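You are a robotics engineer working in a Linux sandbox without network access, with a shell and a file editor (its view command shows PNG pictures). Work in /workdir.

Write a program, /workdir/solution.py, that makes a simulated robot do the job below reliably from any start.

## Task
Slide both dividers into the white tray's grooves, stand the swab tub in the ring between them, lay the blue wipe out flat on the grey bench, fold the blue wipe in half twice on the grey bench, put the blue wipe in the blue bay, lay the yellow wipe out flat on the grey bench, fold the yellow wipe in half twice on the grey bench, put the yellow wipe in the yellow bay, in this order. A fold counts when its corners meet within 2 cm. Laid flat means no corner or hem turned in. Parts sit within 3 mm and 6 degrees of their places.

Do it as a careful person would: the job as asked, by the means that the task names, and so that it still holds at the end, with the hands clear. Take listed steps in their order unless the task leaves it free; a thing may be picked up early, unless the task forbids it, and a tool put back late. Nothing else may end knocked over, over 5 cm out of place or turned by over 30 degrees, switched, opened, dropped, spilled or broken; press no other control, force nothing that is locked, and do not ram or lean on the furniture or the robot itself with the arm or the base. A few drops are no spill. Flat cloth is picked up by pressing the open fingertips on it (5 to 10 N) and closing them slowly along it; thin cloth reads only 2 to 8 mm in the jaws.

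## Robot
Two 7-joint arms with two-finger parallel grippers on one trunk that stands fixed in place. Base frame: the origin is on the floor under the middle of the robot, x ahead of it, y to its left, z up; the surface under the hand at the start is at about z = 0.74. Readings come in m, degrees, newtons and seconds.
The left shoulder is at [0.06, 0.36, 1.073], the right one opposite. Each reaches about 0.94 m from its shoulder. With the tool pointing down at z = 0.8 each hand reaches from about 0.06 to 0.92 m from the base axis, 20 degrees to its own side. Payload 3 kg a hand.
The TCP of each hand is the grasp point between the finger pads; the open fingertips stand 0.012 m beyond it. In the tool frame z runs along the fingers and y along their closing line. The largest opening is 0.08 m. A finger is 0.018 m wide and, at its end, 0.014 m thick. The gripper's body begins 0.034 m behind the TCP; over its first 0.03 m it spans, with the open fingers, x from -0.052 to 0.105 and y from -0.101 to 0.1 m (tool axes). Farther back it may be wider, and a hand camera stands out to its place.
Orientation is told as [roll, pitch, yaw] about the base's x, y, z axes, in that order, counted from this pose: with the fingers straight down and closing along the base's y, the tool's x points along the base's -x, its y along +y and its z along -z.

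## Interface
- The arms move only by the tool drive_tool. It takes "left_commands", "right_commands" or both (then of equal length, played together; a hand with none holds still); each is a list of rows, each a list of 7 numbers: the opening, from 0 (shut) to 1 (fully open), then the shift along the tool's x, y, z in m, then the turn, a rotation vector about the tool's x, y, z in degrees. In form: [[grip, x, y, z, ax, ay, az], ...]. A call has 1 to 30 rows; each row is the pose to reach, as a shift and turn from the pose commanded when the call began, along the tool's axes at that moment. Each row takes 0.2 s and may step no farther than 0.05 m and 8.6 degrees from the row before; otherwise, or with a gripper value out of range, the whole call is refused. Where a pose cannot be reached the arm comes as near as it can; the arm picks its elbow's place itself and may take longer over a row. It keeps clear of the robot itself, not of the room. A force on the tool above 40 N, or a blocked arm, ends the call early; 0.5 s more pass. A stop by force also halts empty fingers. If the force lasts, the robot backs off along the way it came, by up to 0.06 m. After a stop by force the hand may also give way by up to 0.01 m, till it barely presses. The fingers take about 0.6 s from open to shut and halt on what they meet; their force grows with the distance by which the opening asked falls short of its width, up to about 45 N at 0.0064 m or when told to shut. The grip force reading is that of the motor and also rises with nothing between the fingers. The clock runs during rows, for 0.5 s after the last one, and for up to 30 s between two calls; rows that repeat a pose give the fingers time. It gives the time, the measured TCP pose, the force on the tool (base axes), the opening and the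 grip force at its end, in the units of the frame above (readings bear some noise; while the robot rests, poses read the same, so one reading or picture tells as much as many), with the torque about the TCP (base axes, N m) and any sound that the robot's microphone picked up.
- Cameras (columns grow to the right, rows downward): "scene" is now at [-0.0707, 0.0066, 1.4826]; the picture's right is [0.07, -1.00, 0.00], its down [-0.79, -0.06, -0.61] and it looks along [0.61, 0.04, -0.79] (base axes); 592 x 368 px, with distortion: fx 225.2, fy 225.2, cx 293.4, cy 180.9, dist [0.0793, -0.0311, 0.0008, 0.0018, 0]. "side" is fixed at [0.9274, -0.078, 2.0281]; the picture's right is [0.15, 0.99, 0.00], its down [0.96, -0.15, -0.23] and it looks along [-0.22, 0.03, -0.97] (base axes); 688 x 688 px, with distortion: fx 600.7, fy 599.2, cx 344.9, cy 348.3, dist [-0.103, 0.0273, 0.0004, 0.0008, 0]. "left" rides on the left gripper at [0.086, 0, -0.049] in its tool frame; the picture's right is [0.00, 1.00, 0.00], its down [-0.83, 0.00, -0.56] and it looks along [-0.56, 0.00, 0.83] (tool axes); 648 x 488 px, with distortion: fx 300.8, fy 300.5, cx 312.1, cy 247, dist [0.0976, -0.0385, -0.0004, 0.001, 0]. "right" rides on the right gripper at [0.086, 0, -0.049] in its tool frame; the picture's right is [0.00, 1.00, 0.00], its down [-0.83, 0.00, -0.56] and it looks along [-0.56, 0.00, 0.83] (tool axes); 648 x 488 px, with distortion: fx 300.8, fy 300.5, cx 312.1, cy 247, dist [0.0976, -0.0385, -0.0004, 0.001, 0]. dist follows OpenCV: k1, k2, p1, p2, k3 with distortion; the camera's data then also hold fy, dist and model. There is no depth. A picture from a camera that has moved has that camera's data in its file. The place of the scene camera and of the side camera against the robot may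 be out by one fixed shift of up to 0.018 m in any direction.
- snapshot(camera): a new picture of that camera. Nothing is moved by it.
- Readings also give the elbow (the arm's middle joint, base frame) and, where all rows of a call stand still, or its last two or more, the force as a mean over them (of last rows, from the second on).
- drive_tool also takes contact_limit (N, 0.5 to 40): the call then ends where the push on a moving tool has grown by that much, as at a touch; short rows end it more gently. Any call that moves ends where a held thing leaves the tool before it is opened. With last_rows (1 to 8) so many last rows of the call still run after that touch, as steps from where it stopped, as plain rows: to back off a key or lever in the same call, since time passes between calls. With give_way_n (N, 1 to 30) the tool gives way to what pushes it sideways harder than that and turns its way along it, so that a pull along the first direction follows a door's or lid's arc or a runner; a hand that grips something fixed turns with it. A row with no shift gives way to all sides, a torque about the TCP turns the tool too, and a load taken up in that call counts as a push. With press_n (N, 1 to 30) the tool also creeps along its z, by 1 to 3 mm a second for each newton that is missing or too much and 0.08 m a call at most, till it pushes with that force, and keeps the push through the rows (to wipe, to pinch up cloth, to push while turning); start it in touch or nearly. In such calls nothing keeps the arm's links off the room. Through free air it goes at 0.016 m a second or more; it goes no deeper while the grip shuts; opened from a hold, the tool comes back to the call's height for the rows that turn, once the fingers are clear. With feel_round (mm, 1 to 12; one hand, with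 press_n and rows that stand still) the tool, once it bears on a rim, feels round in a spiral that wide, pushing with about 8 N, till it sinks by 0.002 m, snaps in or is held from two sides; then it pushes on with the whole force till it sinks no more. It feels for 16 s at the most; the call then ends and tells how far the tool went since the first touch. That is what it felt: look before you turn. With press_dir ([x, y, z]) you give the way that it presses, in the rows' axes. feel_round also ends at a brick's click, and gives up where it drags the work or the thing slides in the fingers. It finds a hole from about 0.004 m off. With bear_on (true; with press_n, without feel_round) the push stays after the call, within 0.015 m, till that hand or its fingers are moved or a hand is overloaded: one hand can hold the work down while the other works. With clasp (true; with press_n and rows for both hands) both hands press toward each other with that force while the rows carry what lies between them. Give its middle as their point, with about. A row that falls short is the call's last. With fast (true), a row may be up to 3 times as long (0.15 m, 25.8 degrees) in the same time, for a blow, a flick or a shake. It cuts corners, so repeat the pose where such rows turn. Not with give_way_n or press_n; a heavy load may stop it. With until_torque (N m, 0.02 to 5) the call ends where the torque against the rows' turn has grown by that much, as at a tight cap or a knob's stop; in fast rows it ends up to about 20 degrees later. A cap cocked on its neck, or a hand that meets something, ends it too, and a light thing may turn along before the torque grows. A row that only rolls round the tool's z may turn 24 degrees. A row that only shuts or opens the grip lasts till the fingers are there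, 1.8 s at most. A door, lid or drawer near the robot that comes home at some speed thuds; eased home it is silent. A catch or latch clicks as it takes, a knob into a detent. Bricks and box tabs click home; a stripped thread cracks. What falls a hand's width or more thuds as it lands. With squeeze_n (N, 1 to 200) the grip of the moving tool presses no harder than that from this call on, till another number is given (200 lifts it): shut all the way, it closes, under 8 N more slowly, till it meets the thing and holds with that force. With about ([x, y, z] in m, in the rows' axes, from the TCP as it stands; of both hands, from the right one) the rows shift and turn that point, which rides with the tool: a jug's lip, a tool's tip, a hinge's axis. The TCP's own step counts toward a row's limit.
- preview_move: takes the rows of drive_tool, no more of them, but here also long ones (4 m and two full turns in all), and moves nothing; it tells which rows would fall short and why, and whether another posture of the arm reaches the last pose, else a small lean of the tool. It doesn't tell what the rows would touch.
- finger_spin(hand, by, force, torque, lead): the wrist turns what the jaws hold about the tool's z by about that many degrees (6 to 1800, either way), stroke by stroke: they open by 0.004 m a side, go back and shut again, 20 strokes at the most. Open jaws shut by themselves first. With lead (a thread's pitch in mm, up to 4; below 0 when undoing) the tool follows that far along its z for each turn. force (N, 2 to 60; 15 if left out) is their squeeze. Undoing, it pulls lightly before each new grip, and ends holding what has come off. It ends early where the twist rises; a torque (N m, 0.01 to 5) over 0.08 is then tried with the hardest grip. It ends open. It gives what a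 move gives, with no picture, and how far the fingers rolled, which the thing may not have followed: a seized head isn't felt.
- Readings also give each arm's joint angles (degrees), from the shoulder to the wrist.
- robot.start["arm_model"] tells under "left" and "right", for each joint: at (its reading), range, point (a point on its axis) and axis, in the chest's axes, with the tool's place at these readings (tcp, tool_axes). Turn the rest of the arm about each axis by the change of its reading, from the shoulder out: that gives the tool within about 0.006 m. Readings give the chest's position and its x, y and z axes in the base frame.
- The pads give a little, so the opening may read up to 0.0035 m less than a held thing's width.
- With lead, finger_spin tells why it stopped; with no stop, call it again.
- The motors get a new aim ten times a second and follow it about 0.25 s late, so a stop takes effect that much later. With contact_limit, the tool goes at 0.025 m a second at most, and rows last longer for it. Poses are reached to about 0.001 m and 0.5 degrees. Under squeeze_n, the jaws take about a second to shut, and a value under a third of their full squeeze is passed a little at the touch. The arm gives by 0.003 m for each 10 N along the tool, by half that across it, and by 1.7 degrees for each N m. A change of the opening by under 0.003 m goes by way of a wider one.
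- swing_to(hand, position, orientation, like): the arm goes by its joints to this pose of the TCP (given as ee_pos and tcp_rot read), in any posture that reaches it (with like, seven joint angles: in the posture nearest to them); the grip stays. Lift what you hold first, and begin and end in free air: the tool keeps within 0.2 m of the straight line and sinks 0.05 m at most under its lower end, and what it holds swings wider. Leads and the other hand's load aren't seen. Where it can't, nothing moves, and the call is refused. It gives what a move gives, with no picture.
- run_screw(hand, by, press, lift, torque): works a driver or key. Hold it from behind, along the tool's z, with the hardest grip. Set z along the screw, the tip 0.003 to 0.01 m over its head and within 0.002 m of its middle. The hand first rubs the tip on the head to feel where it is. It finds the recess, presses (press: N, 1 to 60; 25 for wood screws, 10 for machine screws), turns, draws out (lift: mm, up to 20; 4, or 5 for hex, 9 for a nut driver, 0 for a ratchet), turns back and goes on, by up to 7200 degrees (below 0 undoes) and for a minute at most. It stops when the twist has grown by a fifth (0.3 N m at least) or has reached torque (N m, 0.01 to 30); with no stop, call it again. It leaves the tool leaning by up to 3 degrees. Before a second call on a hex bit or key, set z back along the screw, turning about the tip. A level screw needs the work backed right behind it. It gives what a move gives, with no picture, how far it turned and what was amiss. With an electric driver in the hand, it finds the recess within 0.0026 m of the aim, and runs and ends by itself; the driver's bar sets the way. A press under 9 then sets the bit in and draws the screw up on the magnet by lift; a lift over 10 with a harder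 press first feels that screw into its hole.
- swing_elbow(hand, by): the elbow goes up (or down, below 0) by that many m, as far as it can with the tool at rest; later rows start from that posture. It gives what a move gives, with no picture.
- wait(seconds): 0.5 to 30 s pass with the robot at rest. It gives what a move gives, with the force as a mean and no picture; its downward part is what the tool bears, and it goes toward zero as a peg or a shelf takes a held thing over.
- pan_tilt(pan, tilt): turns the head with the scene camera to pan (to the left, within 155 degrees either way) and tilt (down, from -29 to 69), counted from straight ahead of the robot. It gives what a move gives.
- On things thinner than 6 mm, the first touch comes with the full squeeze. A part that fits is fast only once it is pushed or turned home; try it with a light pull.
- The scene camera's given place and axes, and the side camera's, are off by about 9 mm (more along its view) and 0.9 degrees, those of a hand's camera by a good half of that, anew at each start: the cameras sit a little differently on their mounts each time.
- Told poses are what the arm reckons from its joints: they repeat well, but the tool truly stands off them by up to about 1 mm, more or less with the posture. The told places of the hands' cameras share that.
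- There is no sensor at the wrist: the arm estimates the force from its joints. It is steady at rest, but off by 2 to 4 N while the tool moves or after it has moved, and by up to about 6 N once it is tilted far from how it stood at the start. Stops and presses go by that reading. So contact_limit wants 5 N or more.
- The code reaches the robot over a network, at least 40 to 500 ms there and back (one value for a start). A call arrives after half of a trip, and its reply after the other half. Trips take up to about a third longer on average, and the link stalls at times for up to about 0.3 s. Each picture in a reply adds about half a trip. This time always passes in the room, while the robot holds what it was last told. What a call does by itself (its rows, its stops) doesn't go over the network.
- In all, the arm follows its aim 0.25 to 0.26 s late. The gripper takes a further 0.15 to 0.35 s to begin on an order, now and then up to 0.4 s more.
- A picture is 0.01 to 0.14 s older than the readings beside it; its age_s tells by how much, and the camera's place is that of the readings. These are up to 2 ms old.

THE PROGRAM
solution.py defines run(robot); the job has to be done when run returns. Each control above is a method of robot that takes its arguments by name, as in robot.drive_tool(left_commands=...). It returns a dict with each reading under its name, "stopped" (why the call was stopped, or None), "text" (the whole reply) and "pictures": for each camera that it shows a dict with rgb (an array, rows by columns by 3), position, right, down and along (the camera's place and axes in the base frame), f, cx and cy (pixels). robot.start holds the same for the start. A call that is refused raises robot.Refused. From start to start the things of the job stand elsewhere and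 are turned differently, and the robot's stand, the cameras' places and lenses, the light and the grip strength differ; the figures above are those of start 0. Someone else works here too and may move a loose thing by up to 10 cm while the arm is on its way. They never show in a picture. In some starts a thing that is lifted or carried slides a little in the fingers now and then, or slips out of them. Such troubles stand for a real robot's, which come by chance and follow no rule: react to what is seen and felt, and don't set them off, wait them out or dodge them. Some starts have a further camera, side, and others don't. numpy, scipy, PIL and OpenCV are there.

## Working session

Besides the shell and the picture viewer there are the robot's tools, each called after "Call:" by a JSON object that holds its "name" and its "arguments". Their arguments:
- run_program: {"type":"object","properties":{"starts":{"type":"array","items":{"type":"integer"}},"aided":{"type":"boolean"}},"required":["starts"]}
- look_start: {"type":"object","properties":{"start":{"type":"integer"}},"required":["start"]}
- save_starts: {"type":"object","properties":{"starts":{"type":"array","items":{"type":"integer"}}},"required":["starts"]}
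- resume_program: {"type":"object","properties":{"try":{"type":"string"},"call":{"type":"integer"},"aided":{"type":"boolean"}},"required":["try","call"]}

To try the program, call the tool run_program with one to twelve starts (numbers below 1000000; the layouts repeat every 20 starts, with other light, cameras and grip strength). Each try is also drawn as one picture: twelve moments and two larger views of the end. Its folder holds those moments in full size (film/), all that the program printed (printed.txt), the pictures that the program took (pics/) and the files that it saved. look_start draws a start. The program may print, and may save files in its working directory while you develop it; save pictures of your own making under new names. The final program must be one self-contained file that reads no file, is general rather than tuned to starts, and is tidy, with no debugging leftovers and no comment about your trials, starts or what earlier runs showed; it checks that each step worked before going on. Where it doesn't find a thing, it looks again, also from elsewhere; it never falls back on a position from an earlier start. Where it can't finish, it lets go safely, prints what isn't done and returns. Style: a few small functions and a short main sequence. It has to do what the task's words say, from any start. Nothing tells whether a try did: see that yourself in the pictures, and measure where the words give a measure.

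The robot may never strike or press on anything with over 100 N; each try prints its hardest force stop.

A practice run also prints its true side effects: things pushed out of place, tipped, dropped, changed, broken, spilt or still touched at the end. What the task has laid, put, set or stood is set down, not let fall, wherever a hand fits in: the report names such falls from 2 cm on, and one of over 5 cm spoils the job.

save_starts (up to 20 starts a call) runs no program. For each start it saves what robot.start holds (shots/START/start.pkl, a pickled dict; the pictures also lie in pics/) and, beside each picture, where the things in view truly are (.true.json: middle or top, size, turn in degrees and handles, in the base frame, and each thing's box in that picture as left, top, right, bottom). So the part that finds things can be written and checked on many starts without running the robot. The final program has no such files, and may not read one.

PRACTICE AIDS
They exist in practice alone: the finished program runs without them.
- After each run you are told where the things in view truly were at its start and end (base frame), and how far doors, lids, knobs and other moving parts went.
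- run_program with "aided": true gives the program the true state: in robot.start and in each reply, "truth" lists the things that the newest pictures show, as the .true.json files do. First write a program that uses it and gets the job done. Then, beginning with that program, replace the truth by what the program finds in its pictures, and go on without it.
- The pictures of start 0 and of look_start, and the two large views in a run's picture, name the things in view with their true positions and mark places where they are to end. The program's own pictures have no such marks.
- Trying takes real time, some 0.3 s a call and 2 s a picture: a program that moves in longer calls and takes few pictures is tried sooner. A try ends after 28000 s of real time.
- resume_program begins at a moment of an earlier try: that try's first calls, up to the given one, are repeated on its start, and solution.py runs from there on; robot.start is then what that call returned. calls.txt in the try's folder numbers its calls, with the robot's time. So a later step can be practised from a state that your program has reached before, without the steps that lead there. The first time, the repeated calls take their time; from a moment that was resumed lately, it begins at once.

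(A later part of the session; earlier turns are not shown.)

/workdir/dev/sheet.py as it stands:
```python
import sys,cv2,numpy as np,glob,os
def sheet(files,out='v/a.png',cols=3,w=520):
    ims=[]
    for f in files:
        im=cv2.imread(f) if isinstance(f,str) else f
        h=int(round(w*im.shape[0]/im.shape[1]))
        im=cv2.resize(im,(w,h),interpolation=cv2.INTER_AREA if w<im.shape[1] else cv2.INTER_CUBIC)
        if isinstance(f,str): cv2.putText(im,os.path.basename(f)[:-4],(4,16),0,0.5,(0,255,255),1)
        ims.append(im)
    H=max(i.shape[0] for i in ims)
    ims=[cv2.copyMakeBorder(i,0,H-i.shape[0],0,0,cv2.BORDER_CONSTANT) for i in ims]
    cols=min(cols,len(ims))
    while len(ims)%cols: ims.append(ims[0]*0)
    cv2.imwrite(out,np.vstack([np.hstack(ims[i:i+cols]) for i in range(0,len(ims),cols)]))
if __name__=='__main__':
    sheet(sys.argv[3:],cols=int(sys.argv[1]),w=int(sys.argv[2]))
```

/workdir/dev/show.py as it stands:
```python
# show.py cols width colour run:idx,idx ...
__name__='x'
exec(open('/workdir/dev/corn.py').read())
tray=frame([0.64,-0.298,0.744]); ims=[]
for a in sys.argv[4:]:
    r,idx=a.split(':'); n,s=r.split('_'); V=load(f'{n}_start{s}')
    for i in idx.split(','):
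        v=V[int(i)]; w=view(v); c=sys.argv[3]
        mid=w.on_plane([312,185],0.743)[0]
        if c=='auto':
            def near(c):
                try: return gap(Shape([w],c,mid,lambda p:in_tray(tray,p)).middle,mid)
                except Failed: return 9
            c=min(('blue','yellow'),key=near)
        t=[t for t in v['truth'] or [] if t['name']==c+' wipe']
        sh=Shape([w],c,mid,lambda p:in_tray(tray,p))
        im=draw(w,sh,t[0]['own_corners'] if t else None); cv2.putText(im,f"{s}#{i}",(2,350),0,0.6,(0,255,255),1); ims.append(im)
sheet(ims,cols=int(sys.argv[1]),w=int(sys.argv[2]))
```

```bash
cd /workdir && grep -hE "^F[12]|CYCLE" runs/019_start*/events.txt | cut -c1-200 | head -70; cat sh.sh seen.sh; ls runs/025_start14/pics runs/026_start14/pics; for r in 020 021 022 023 025 026 027 028; do grep -hv "see#" runs/${r}_start*/events.txt | head -6; done
```

```text
CYCLE blue {'op': 0.06, 'F': 8.0, 'spin': 90.0, 'taco': 90.0}
F1  pre [[-12,-13],[-8,-14]] shut [[-1,-12],[0,-12]] [2.4,2.4] up [[-3,-8],[1,-12]] hang [[-3,-10],[4,-7]] laid [[2,-6],[5,-7]] fold [[2,-6],[6,-7]] WORST 12
F2 hem+1 pre [[-8,0],[-19,-4]] shut [[-7,2],[-17,-3]] [4.4,7.0] up [[-2,-11],[-14,-15]] hang [[1,-18],[-16,-19]] laid [[57,-5],[12,-22]] fold [[58,-19],[18,-24]] WORST 63
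CYCLE yellow {'op': 0.08, 'F': 13.0, 'spin': -90.0, 'taco': 90.0}
F1  pre [[-4,-10],[-5,-1]] shut [[-4,-8],[-1,-3]] [2.6,2.4] up [[-3,-6],[2,-1]] hang [[-3,-8],[2,0]] laid [[2,-8],[4,-4]] fold [[3,-8],[3,-4]] WORST 9
F2 hem-1 pre [[-22,1],[-9,1]] shut [[-25,-3],[-11,-5]] [3.7,4.4] up [[-31,-3],[-16,-4]] hang [[-29,-1],[-15,-5]] laid [[-14,6],[-10,-2]] fold [[-1,10],[-6,0]] WORST 12
CYCLE blue {'op': 0.06, 'F': 13.0, 'spin': -90.0, 'taco': 0.0}
F1  pre [[-6,-4],[-10,-4]] shut [[-3,-7],[-10,-8]] [2.7,0.0] up [[-1,-9],[-9,-10]] hang [[-4,-5],[2,-141]] laid [[-8,14],[199,-88]] fold [[-5,12],[199,-92]] WORST 219
CYCLE blue {'op': 0.06, 'F': 8.0, 'spin': 90.0, 'taco': 0.0}
F1  pre [[1,-1],[8,0]] shut [[1,-3],[2,-4]] [2.4,2.4] up [[1,-3],[0,-3]] hang [[-1,-5],[1,0]] laid [[6,-3],[4,-5]] fold [[7,-3],[5,-5]] WORST 9
F2 hem+1 pre [[-1,4],[-8,5]] shut [[-1,4],[-9,6]] [4.8,5.1] up [[4,5],[-5,8]] hang [[-1,9],[-13,11]] laid [[12,6],[-7,12]] fold [[12,5],[-8,12]] WORST 21
CYCLE yellow {'op': 0.06, 'F': 8.0, 'spin': -90.0, 'taco': 90.0}
F1  pre [[-1,-4],[-3,-8]] shut [[0,-6],[-4,-9]] [2.4,2.4] up [[2,-7],[-7,-11]] hang [[-1,-6],[-3,-8]] laid [[4,-6],[-2,-6]] fold [[4,-6],[-1,-6]] WORST 15
F2 hem-1 pre [[-5,-1],[8,6]] shut [[-3,2],[8,6]] [5.4,4.2] up [[-4,-4],[9,1]] hang [[-4,-5],[10,2]] laid [[8,6],[9,4]] fold [[7,6],[9,4]] WORST 22
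CYCLE blue {'op': 0.08, 'F': 8.0, 'spin': -90.0, 'taco': 90.0}
F1  pre [[-2,13],[-8,2]] shut [[1,12],[-1,6]] [3.0,2.8] up [[2,12],[-1,5]] hang [[2,9],[-1,6]] laid [[4,7],[2,4]] fold [[4,7],[2,4]] WORST 9
F2 hem-1 pre [[-10,-4],[-20,-1]] shut [[-7,-5],[-17,0]] [7.6,7.9] up [[-2,3],[-15,4]] hang [[-2,1],[-23,0]] laid [[3,4],[-23,-3]] fold [[5,6],[-22,-2]] WORST 25
CYCLE yellow {'op': 0.06, 'F': 8.0, 'spin': -90.0, 'taco': 90.0}
CYCLE blue {'op': 0.08, 'F': 13.0, 'spin': -90.0, 'taco': 90.0}
F1  pre [[1,7],[-4,5]] shut [[3,7],[-1,5]] [2.5,2.3] up [[1,9],[-1,3]] hang [[3,5],[0,5]] laid [[6,7],[3,6]] fold [[6,7],[3,6]] WORST 10
F2 hem-1 pre [[-3,-3],[-16,0]] shut [[-1,0],[-13,4]] [6.5,4.2] up [[2,6],[-13,8]] hang [[1,5],[-17,6]] laid [[14,10],[-6,2]] fold [[14,12],[-6,2]] WORST 29
CYCLE yellow {'op': 0.08, 'F': 8.0, 'spin': -90.0, 'taco': 0.0}
CYCLE blue {'op': 0.08, 'F': 13.0, 'spin': 90.0, 'taco': 0.0}
F1  pre [[1,-2],[5,-9]] shut [[-1,-4],[4,-6]] [2.6,2.6] up [[-3,-1],[3,-8]] hang [[-1,-4],[3,-6]] laid [[4,-4],[6,-6]] fold [[4,-4],[6,-6]] WORST 9
F2 hem+1 pre [[-3,7],[-13,3]] shut [[-2,4],[-11,1]] [4.2,4.2] up [[-1,6],[-10,5]] hang [[0,7],[-13,7]] laid [[9,2],[-7,10]] fold [[11,0],[-5,11]] WORST 20
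CYCLE yellow {'op': 0.08, 'F': 13.0, 'spin': -90.0, 'taco': 90.0}
CYCLE blue {'op': 0.08, 'F': 13.0, 'spin': 90.0, 'taco': 90.0}
F1  pre [[-1,8],[7,2]] shut [[18,-5],[2,-8]] [0.0,2.7] up [[17,-7],[-2,-12]] hang [[0,163],[3,-6]] laid [[203,98],[-12,-41]] fold [[200,100],[-12,-56]] WORST 224
CYCLE blue {'op': 0.06, 'F': 13.0, 'spin': -90.0, 'taco': 0.0}
CYCLE blue {'op': 0.08, 'F': 13.0, 'spin': 90.0, 'taco': 0.0}
CYCLE blue {'op': 0.06, 'F': 8.0, 'spin': 90.0, 'taco': 90.0}
F1  pre [[-6,-7],[-11,-17]] shut [[1,-8],[-2,-12]] [2.7,2.4] up [[0,-4],[0,-12]] hang [[0,-5],[1,-5]] laid [[5,-5],[5,-9]] fold [[6,-5],[5,-9]] WORST 11
F2 hem+1 pre [[-4,0],[-19,0]] shut [[-2,2],[-12,-1]] [3.7,6.1] up [[0,5],[-11,4]] hang [[4,3],[-7,3]] laid [[17,-3],[-3,-1]] fold [[16,-3],[-4,0]] WORST 22
CYCLE yellow {'op': 0.08, 'F': 13.0, 'spin': -90.0, 'taco': 90.0}
F1  pre [[-4,-8],[-9,7]] shut [[-3,-8],[-13,-1]] [2.4,2.7] up [[-3,-11],[-16,0]] hang [[-2,-10],[-18,-4]] laid [[7,-14],[-12,-6]] fold [[7,-13],[-12,-4]] WORST 18
F2 hem-1 pre [[-14,-11],[3,8]] shut [[-13,-3],[3,9]] [3.4,8.2] up [[-25,-7],[-10,3]] hang [[-9,-1],[-22,-10]] laid [[4,14],[-19,-10]] fold [[9,13],[-19,-7]] WORST 41
#!/bin/bash
# sheet of the newest run(s): sh.sh cols width [glob]
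cd /workdir; g=${3:-$(ls -d runs/* | tail -1)}
python3 dev/sheet.py $1 $2 $(ls $g/pics/*.png | grep -v "side\|/000_")
grep -h '!!' $g/log.txt | sed 's/^\(\[[0-9]*\]\)[^!]*/\1/' | cut -c1-170 | head -${4:-8}
#!/bin/bash
# seen.sh run cols width colour max starts...
cd /workdir; r=$1; c=$2; w=$3; col=$4; n=$5; shift 5
python3 dev/show.py $c $w $col $(for s in "$@"; do echo ${r}_$s:$(grep -o "see#[0-9]*" runs/${r}_start$s/events.txt | cut -c5- | sed -n ${n}p | paste -sd,); done)
runs/025_start14/pics:
137_left.json
137_left.png
138_side.json
138_side.png
139_side.json
139_side.png
147_side.json
147_side.png
148_left.json
148_left.png
152_side.json
152_side.png
155_left.json
155_left.png
156_side.json
156_side.png
157_side.json
157_side.png
165_side.json
165_side.png
166_left.json
166_left.png
170_side.json
170_side.png
172_left.json
172_left.png
174_side.json
174_side.png
175_side.json
175_side.png
182_side.json
182_side.png
183_left.json
183_left.png
188_side.json
188_side.png
190_left.json
190_left.png

runs/026_start14/pics:
137_left.json
137_left.png
138_side.json
138_side.png
145_left.json
145_left.png
147_left.json
147_left.png
149_side.json
149_side.png
150_left.json
150_left.png
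155_side.json
155_side.png
157_left.json
157_left.png
158_side.json
158_side.png
165_left.json
165_left.png
167_left.json
167_left.png
169_side.json
169_side.png
170_left.json
170_left.png
174_side.json
174_side.png
177_left.json
177_left.png
F2 hem+1 pre [[6,1],[-2,2]] shut [[3,4],[-7,7]] [3.6,5.4] up [[2,5],[-8,8]] hang [[-10,11],[-21,15]] laid [[11,5],[-13,14]] d[10,10,23] e[3,-1,-15] z[10,0,4] top 0.76 WORST 28
BAY pushed d[10,10,23] e[3,-1,-15] z[10,0,4] top 0.76 WORST 28
BAY jogged d[10,10,23] e[3,-1,-15] z[10,0,4] top 0.76 WORST 28
BAY start d[12,10,18] e[5,1,-11] z[5,0,2] top 0.76 WORST 21
BAY pushed d[10,8,12] e[5,2,-10] z[5,0,3] top 0.758 WORST 16
BAY jogged [-9,-2,0] d[10,9,14] e[6,2,-10] z[6,0,3] top 0.758 WORST 17
BAY pushed d[5,3,5] e[6,3,-9] z[10,6,2] top 0.758 WORST 17
BAY jogged [-4,-1,0] d[8,8,12] e[7,3,-9] z[6,0,3] top 0.758 WORST 17
BAY pushed d[0,2,11] e[-1,-3,-11] z[7,2,7] top 0.765 WORST 17
BAY start d[12,10,18] e[5,1,-11] z[5,0,2] top 0.76 WORST 21
BAY pushed d[10,8,11] e[5,2,-10] z[5,0,2] top 0.757 WORST 15
BAY jogged [-33,-2,0] d[10,9,14] e[6,2,-9] z[6,0,3] top 0.757 WORST 17
BAY pushed d[9,9,14] e[0,0,-9] z[5,-1,4] top 0.758 WORST 17
BAY jogged [-2,-35,0] d[9,8,14] e[3,1,-9] z[7,0,4] top 0.757 WORST 17
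BAY pushed d[9,8,12] e[3,1,-10] z[8,1,5] top 0.756 WORST 16
BAY start d[12,10,18] e[5,1,-11] z[5,0,2] top 0.76 WORST 21
BAY 0.02 0.008 0.7621 -0.01 0 [-5,2,0] d[10,10,17] e[6,3,-9] z[5,0,2] top 0.755 WORST 19
BAY 0.02 0.005 0.7591 -0.01 0 [-5,0,-1] d[8,10,18] e[6,2,-9] z[5,0,3] top 0.759 WORST 20
BAY 0.02 0.003 0.7568 -0.01 0 [-9,0,0] d[7,10,17] e[6,2,-9] z[6,0,3] top 0.759 WORST 19
BAY 0.02 0.005 0.7585 0.01 0 [0,0,0] d[7,10,17] e[6,2,-9] z[6,0,3] top 0.759 WORST 19
BAY 0.02 0.005 0.7599 0 -0.008 [-1,-1,0] d[7,10,17] e[6,2,-9] z[6,0,3] top 0.759 WORST 19
HOP 0.04 0.04 45 0.06 8 sides [126,124,127,124] share 0.265
BAY before d[12,10,18] e[5,1,-11] z[5,0,2] top 0.76 WORST 21
BAY held [5.1] d[1,-4,22] e[-65,-75,-2] z[104,96,-2] top 0.89 WORST 125
BAY after d[74,51,21] e[6,-33,-5] z[1,3,3] top 0.77 WORST 74
HOP 0.045 0.035 0 0.06 8 sides [149,129,142,113] share 0.295
BAY before d[74,49,21] e[4,-35,-5] z[1,3,3] top 0.77 WORST 74
SPINE 0.025 0.5 0.05 8 share 0.265
BAY held [6.6] d[35,13,8] e[10,8,3] z[8,-1,-4] top 0.903 WORST 37
BAY after d[7,13,14] e[11,7,-2] z[7,2,2] top 0.759 WORST 16
SPINE 0.018 0.5 0.05 8 share 0.269
BAY held [3.6] d[25,12,11] e[8,2,2] z[2,-5,-4] top 0.903 WORST 26
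BAY after d[14,15,12] e[0,-1,-3] z[8,4,3] top 0.758 WORST 16
AROUND 0.027 5 share 0.265
BAY up [6.0] d[8,5,3] e[13,8,5] z[23,16,16] top 0.815 WORST 28
BAY held d[8,5,2] e[12,8,5] z[24,16,17] top 0.947 WORST 28
BAY after d[7,5,5] e[14,8,4] z[22,17,18] top 0.773 WORST 27
AROUND 0.035 8 share 0.240
BAY up [7.2] d[-3,-7,-6] e[20,13,9] z[14,13,13] top 0.822 WORST 24
BAY held [7.5] d[31,18,7] e[13,4,0] z[-6,-8,-11] top 0.907 WORST 34
BAY folded d[19,20,21] e[-1,-7,-11] z[10,3,3] top 0.761 WORST 24
BAY held [3.6] d[31,7,-7] e[1,-116,-116] z[-1,-26,-26] top 0.891 WORST 126
BAY over d[6,64,64] e[-3,-111,-114] z[3,39,35] top 0.789 WORST 135
BAY in bay d[8,52,53] e[0,-112,-115] z[4,40,36] top 0.785 WORST 132
```

View /workdir/start0/pics/000_side.png

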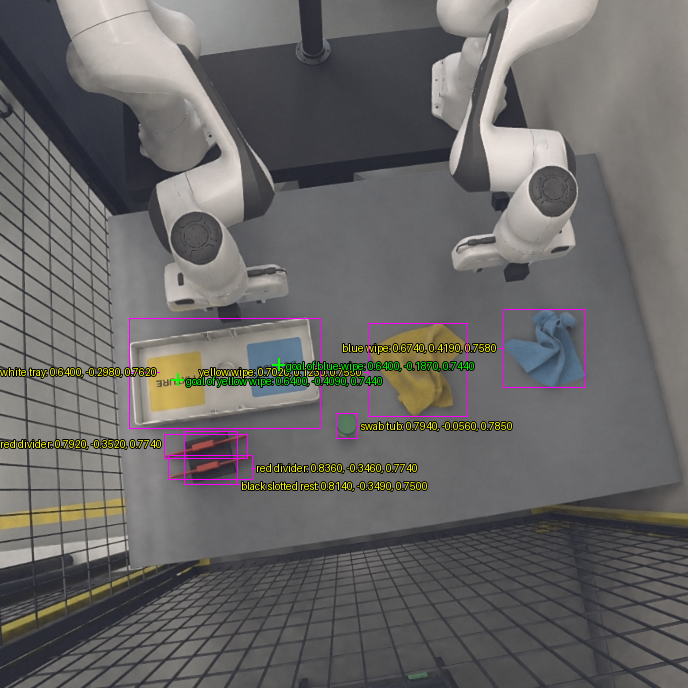

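```bash
cd /workdir && cat dev/sheet.py; ./sh.sh 3 560 runs/027_start14; grep -v "see#" runs/027_start14/events.txt runs/026_start14/events.txt -h
```

```text
import sys,cv2,numpy as np,glob,os
def sheet(files,out='v/a.png',cols=3,w=520):
    ims=[]
    for f in files:
        im=cv2.imread(f) if isinstance(f,str) else f
        h=int(round(w*im.shape[0]/im.shape[1]))
        im=cv2.resize(im,(w,h),interpolation=cv2.INTER_AREA if w<im.shape[1] else cv2.INTER_CUBIC)
        if isinstance(f,str): cv2.putText(im,os.path.basename(f)[:-4],(4,16),0,0.5,(0,255,255),1)
        ims.append(im)
    H=max(i.shape[0] for i in ims)
    ims=[cv2.copyMakeBorder(i,0,H-i.shape[0],0,0,cv2.BORDER_CONSTANT) for i in ims]
    cols=min(cols,len(ims))
    while len(ims)%cols: ims.append(ims[0]*0)
    cv2.imwrite(out,np.vstack([np.hstack(ims[i:i+cols]) for i in range(0,len(ims),cols)]))
if __name__=='__main__':
    sheet(sys.argv[3:],cols=int(sys.argv[1]),w=int(sys.argv[2]))
[8]!! stopped in row 3 (left hand): the force on the tool passed its limit at 40 N (the readings are from after the stop); the commanded pose is now the mea
AROUND 0.027 5 share 0.265
BAY up [6.0] d[8,5,3] e[13,8,5] z[23,16,16] top 0.815 WORST 28
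BAY held d[8,5,2] e[12,8,5] z[24,16,17] top 0.947 WORST 28
BAY after d[7,5,5] e[14,8,4] z[22,17,18] top 0.773 WORST 27
AROUND 0.035 8 share 0.240
BAY up [7.2] d[-3,-7,-6] e[20,13,9] z[14,13,13] top 0.822 WORST 24
BAY held d[-3,-8,-7] e[20,13,9] z[14,13,12] top 0.954 WORST 24
BAY after d[-3,-4,-1] e[15,10,4] z[25,21,22] top 0.771 WORST 29
SPINE 0.025 0.5 0.05 8 share 0.265
BAY held [6.6] d[35,13,8] e[10,8,3] z[8,-1,-4] top 0.903 WORST 37
BAY after d[7,13,14] e[11,7,-2] z[7,2,2] top 0.759 WORST 16
SPINE 0.018 0.5 0.05 8 share 0.269
BAY held [3.6] d[25,12,11] e[8,2,2] z[2,-5,-4] top 0.903 WORST 26
BAY after d[14,15,12] e[0,-1,-3] z[8,4,3] top 0.758 WORST 16
```

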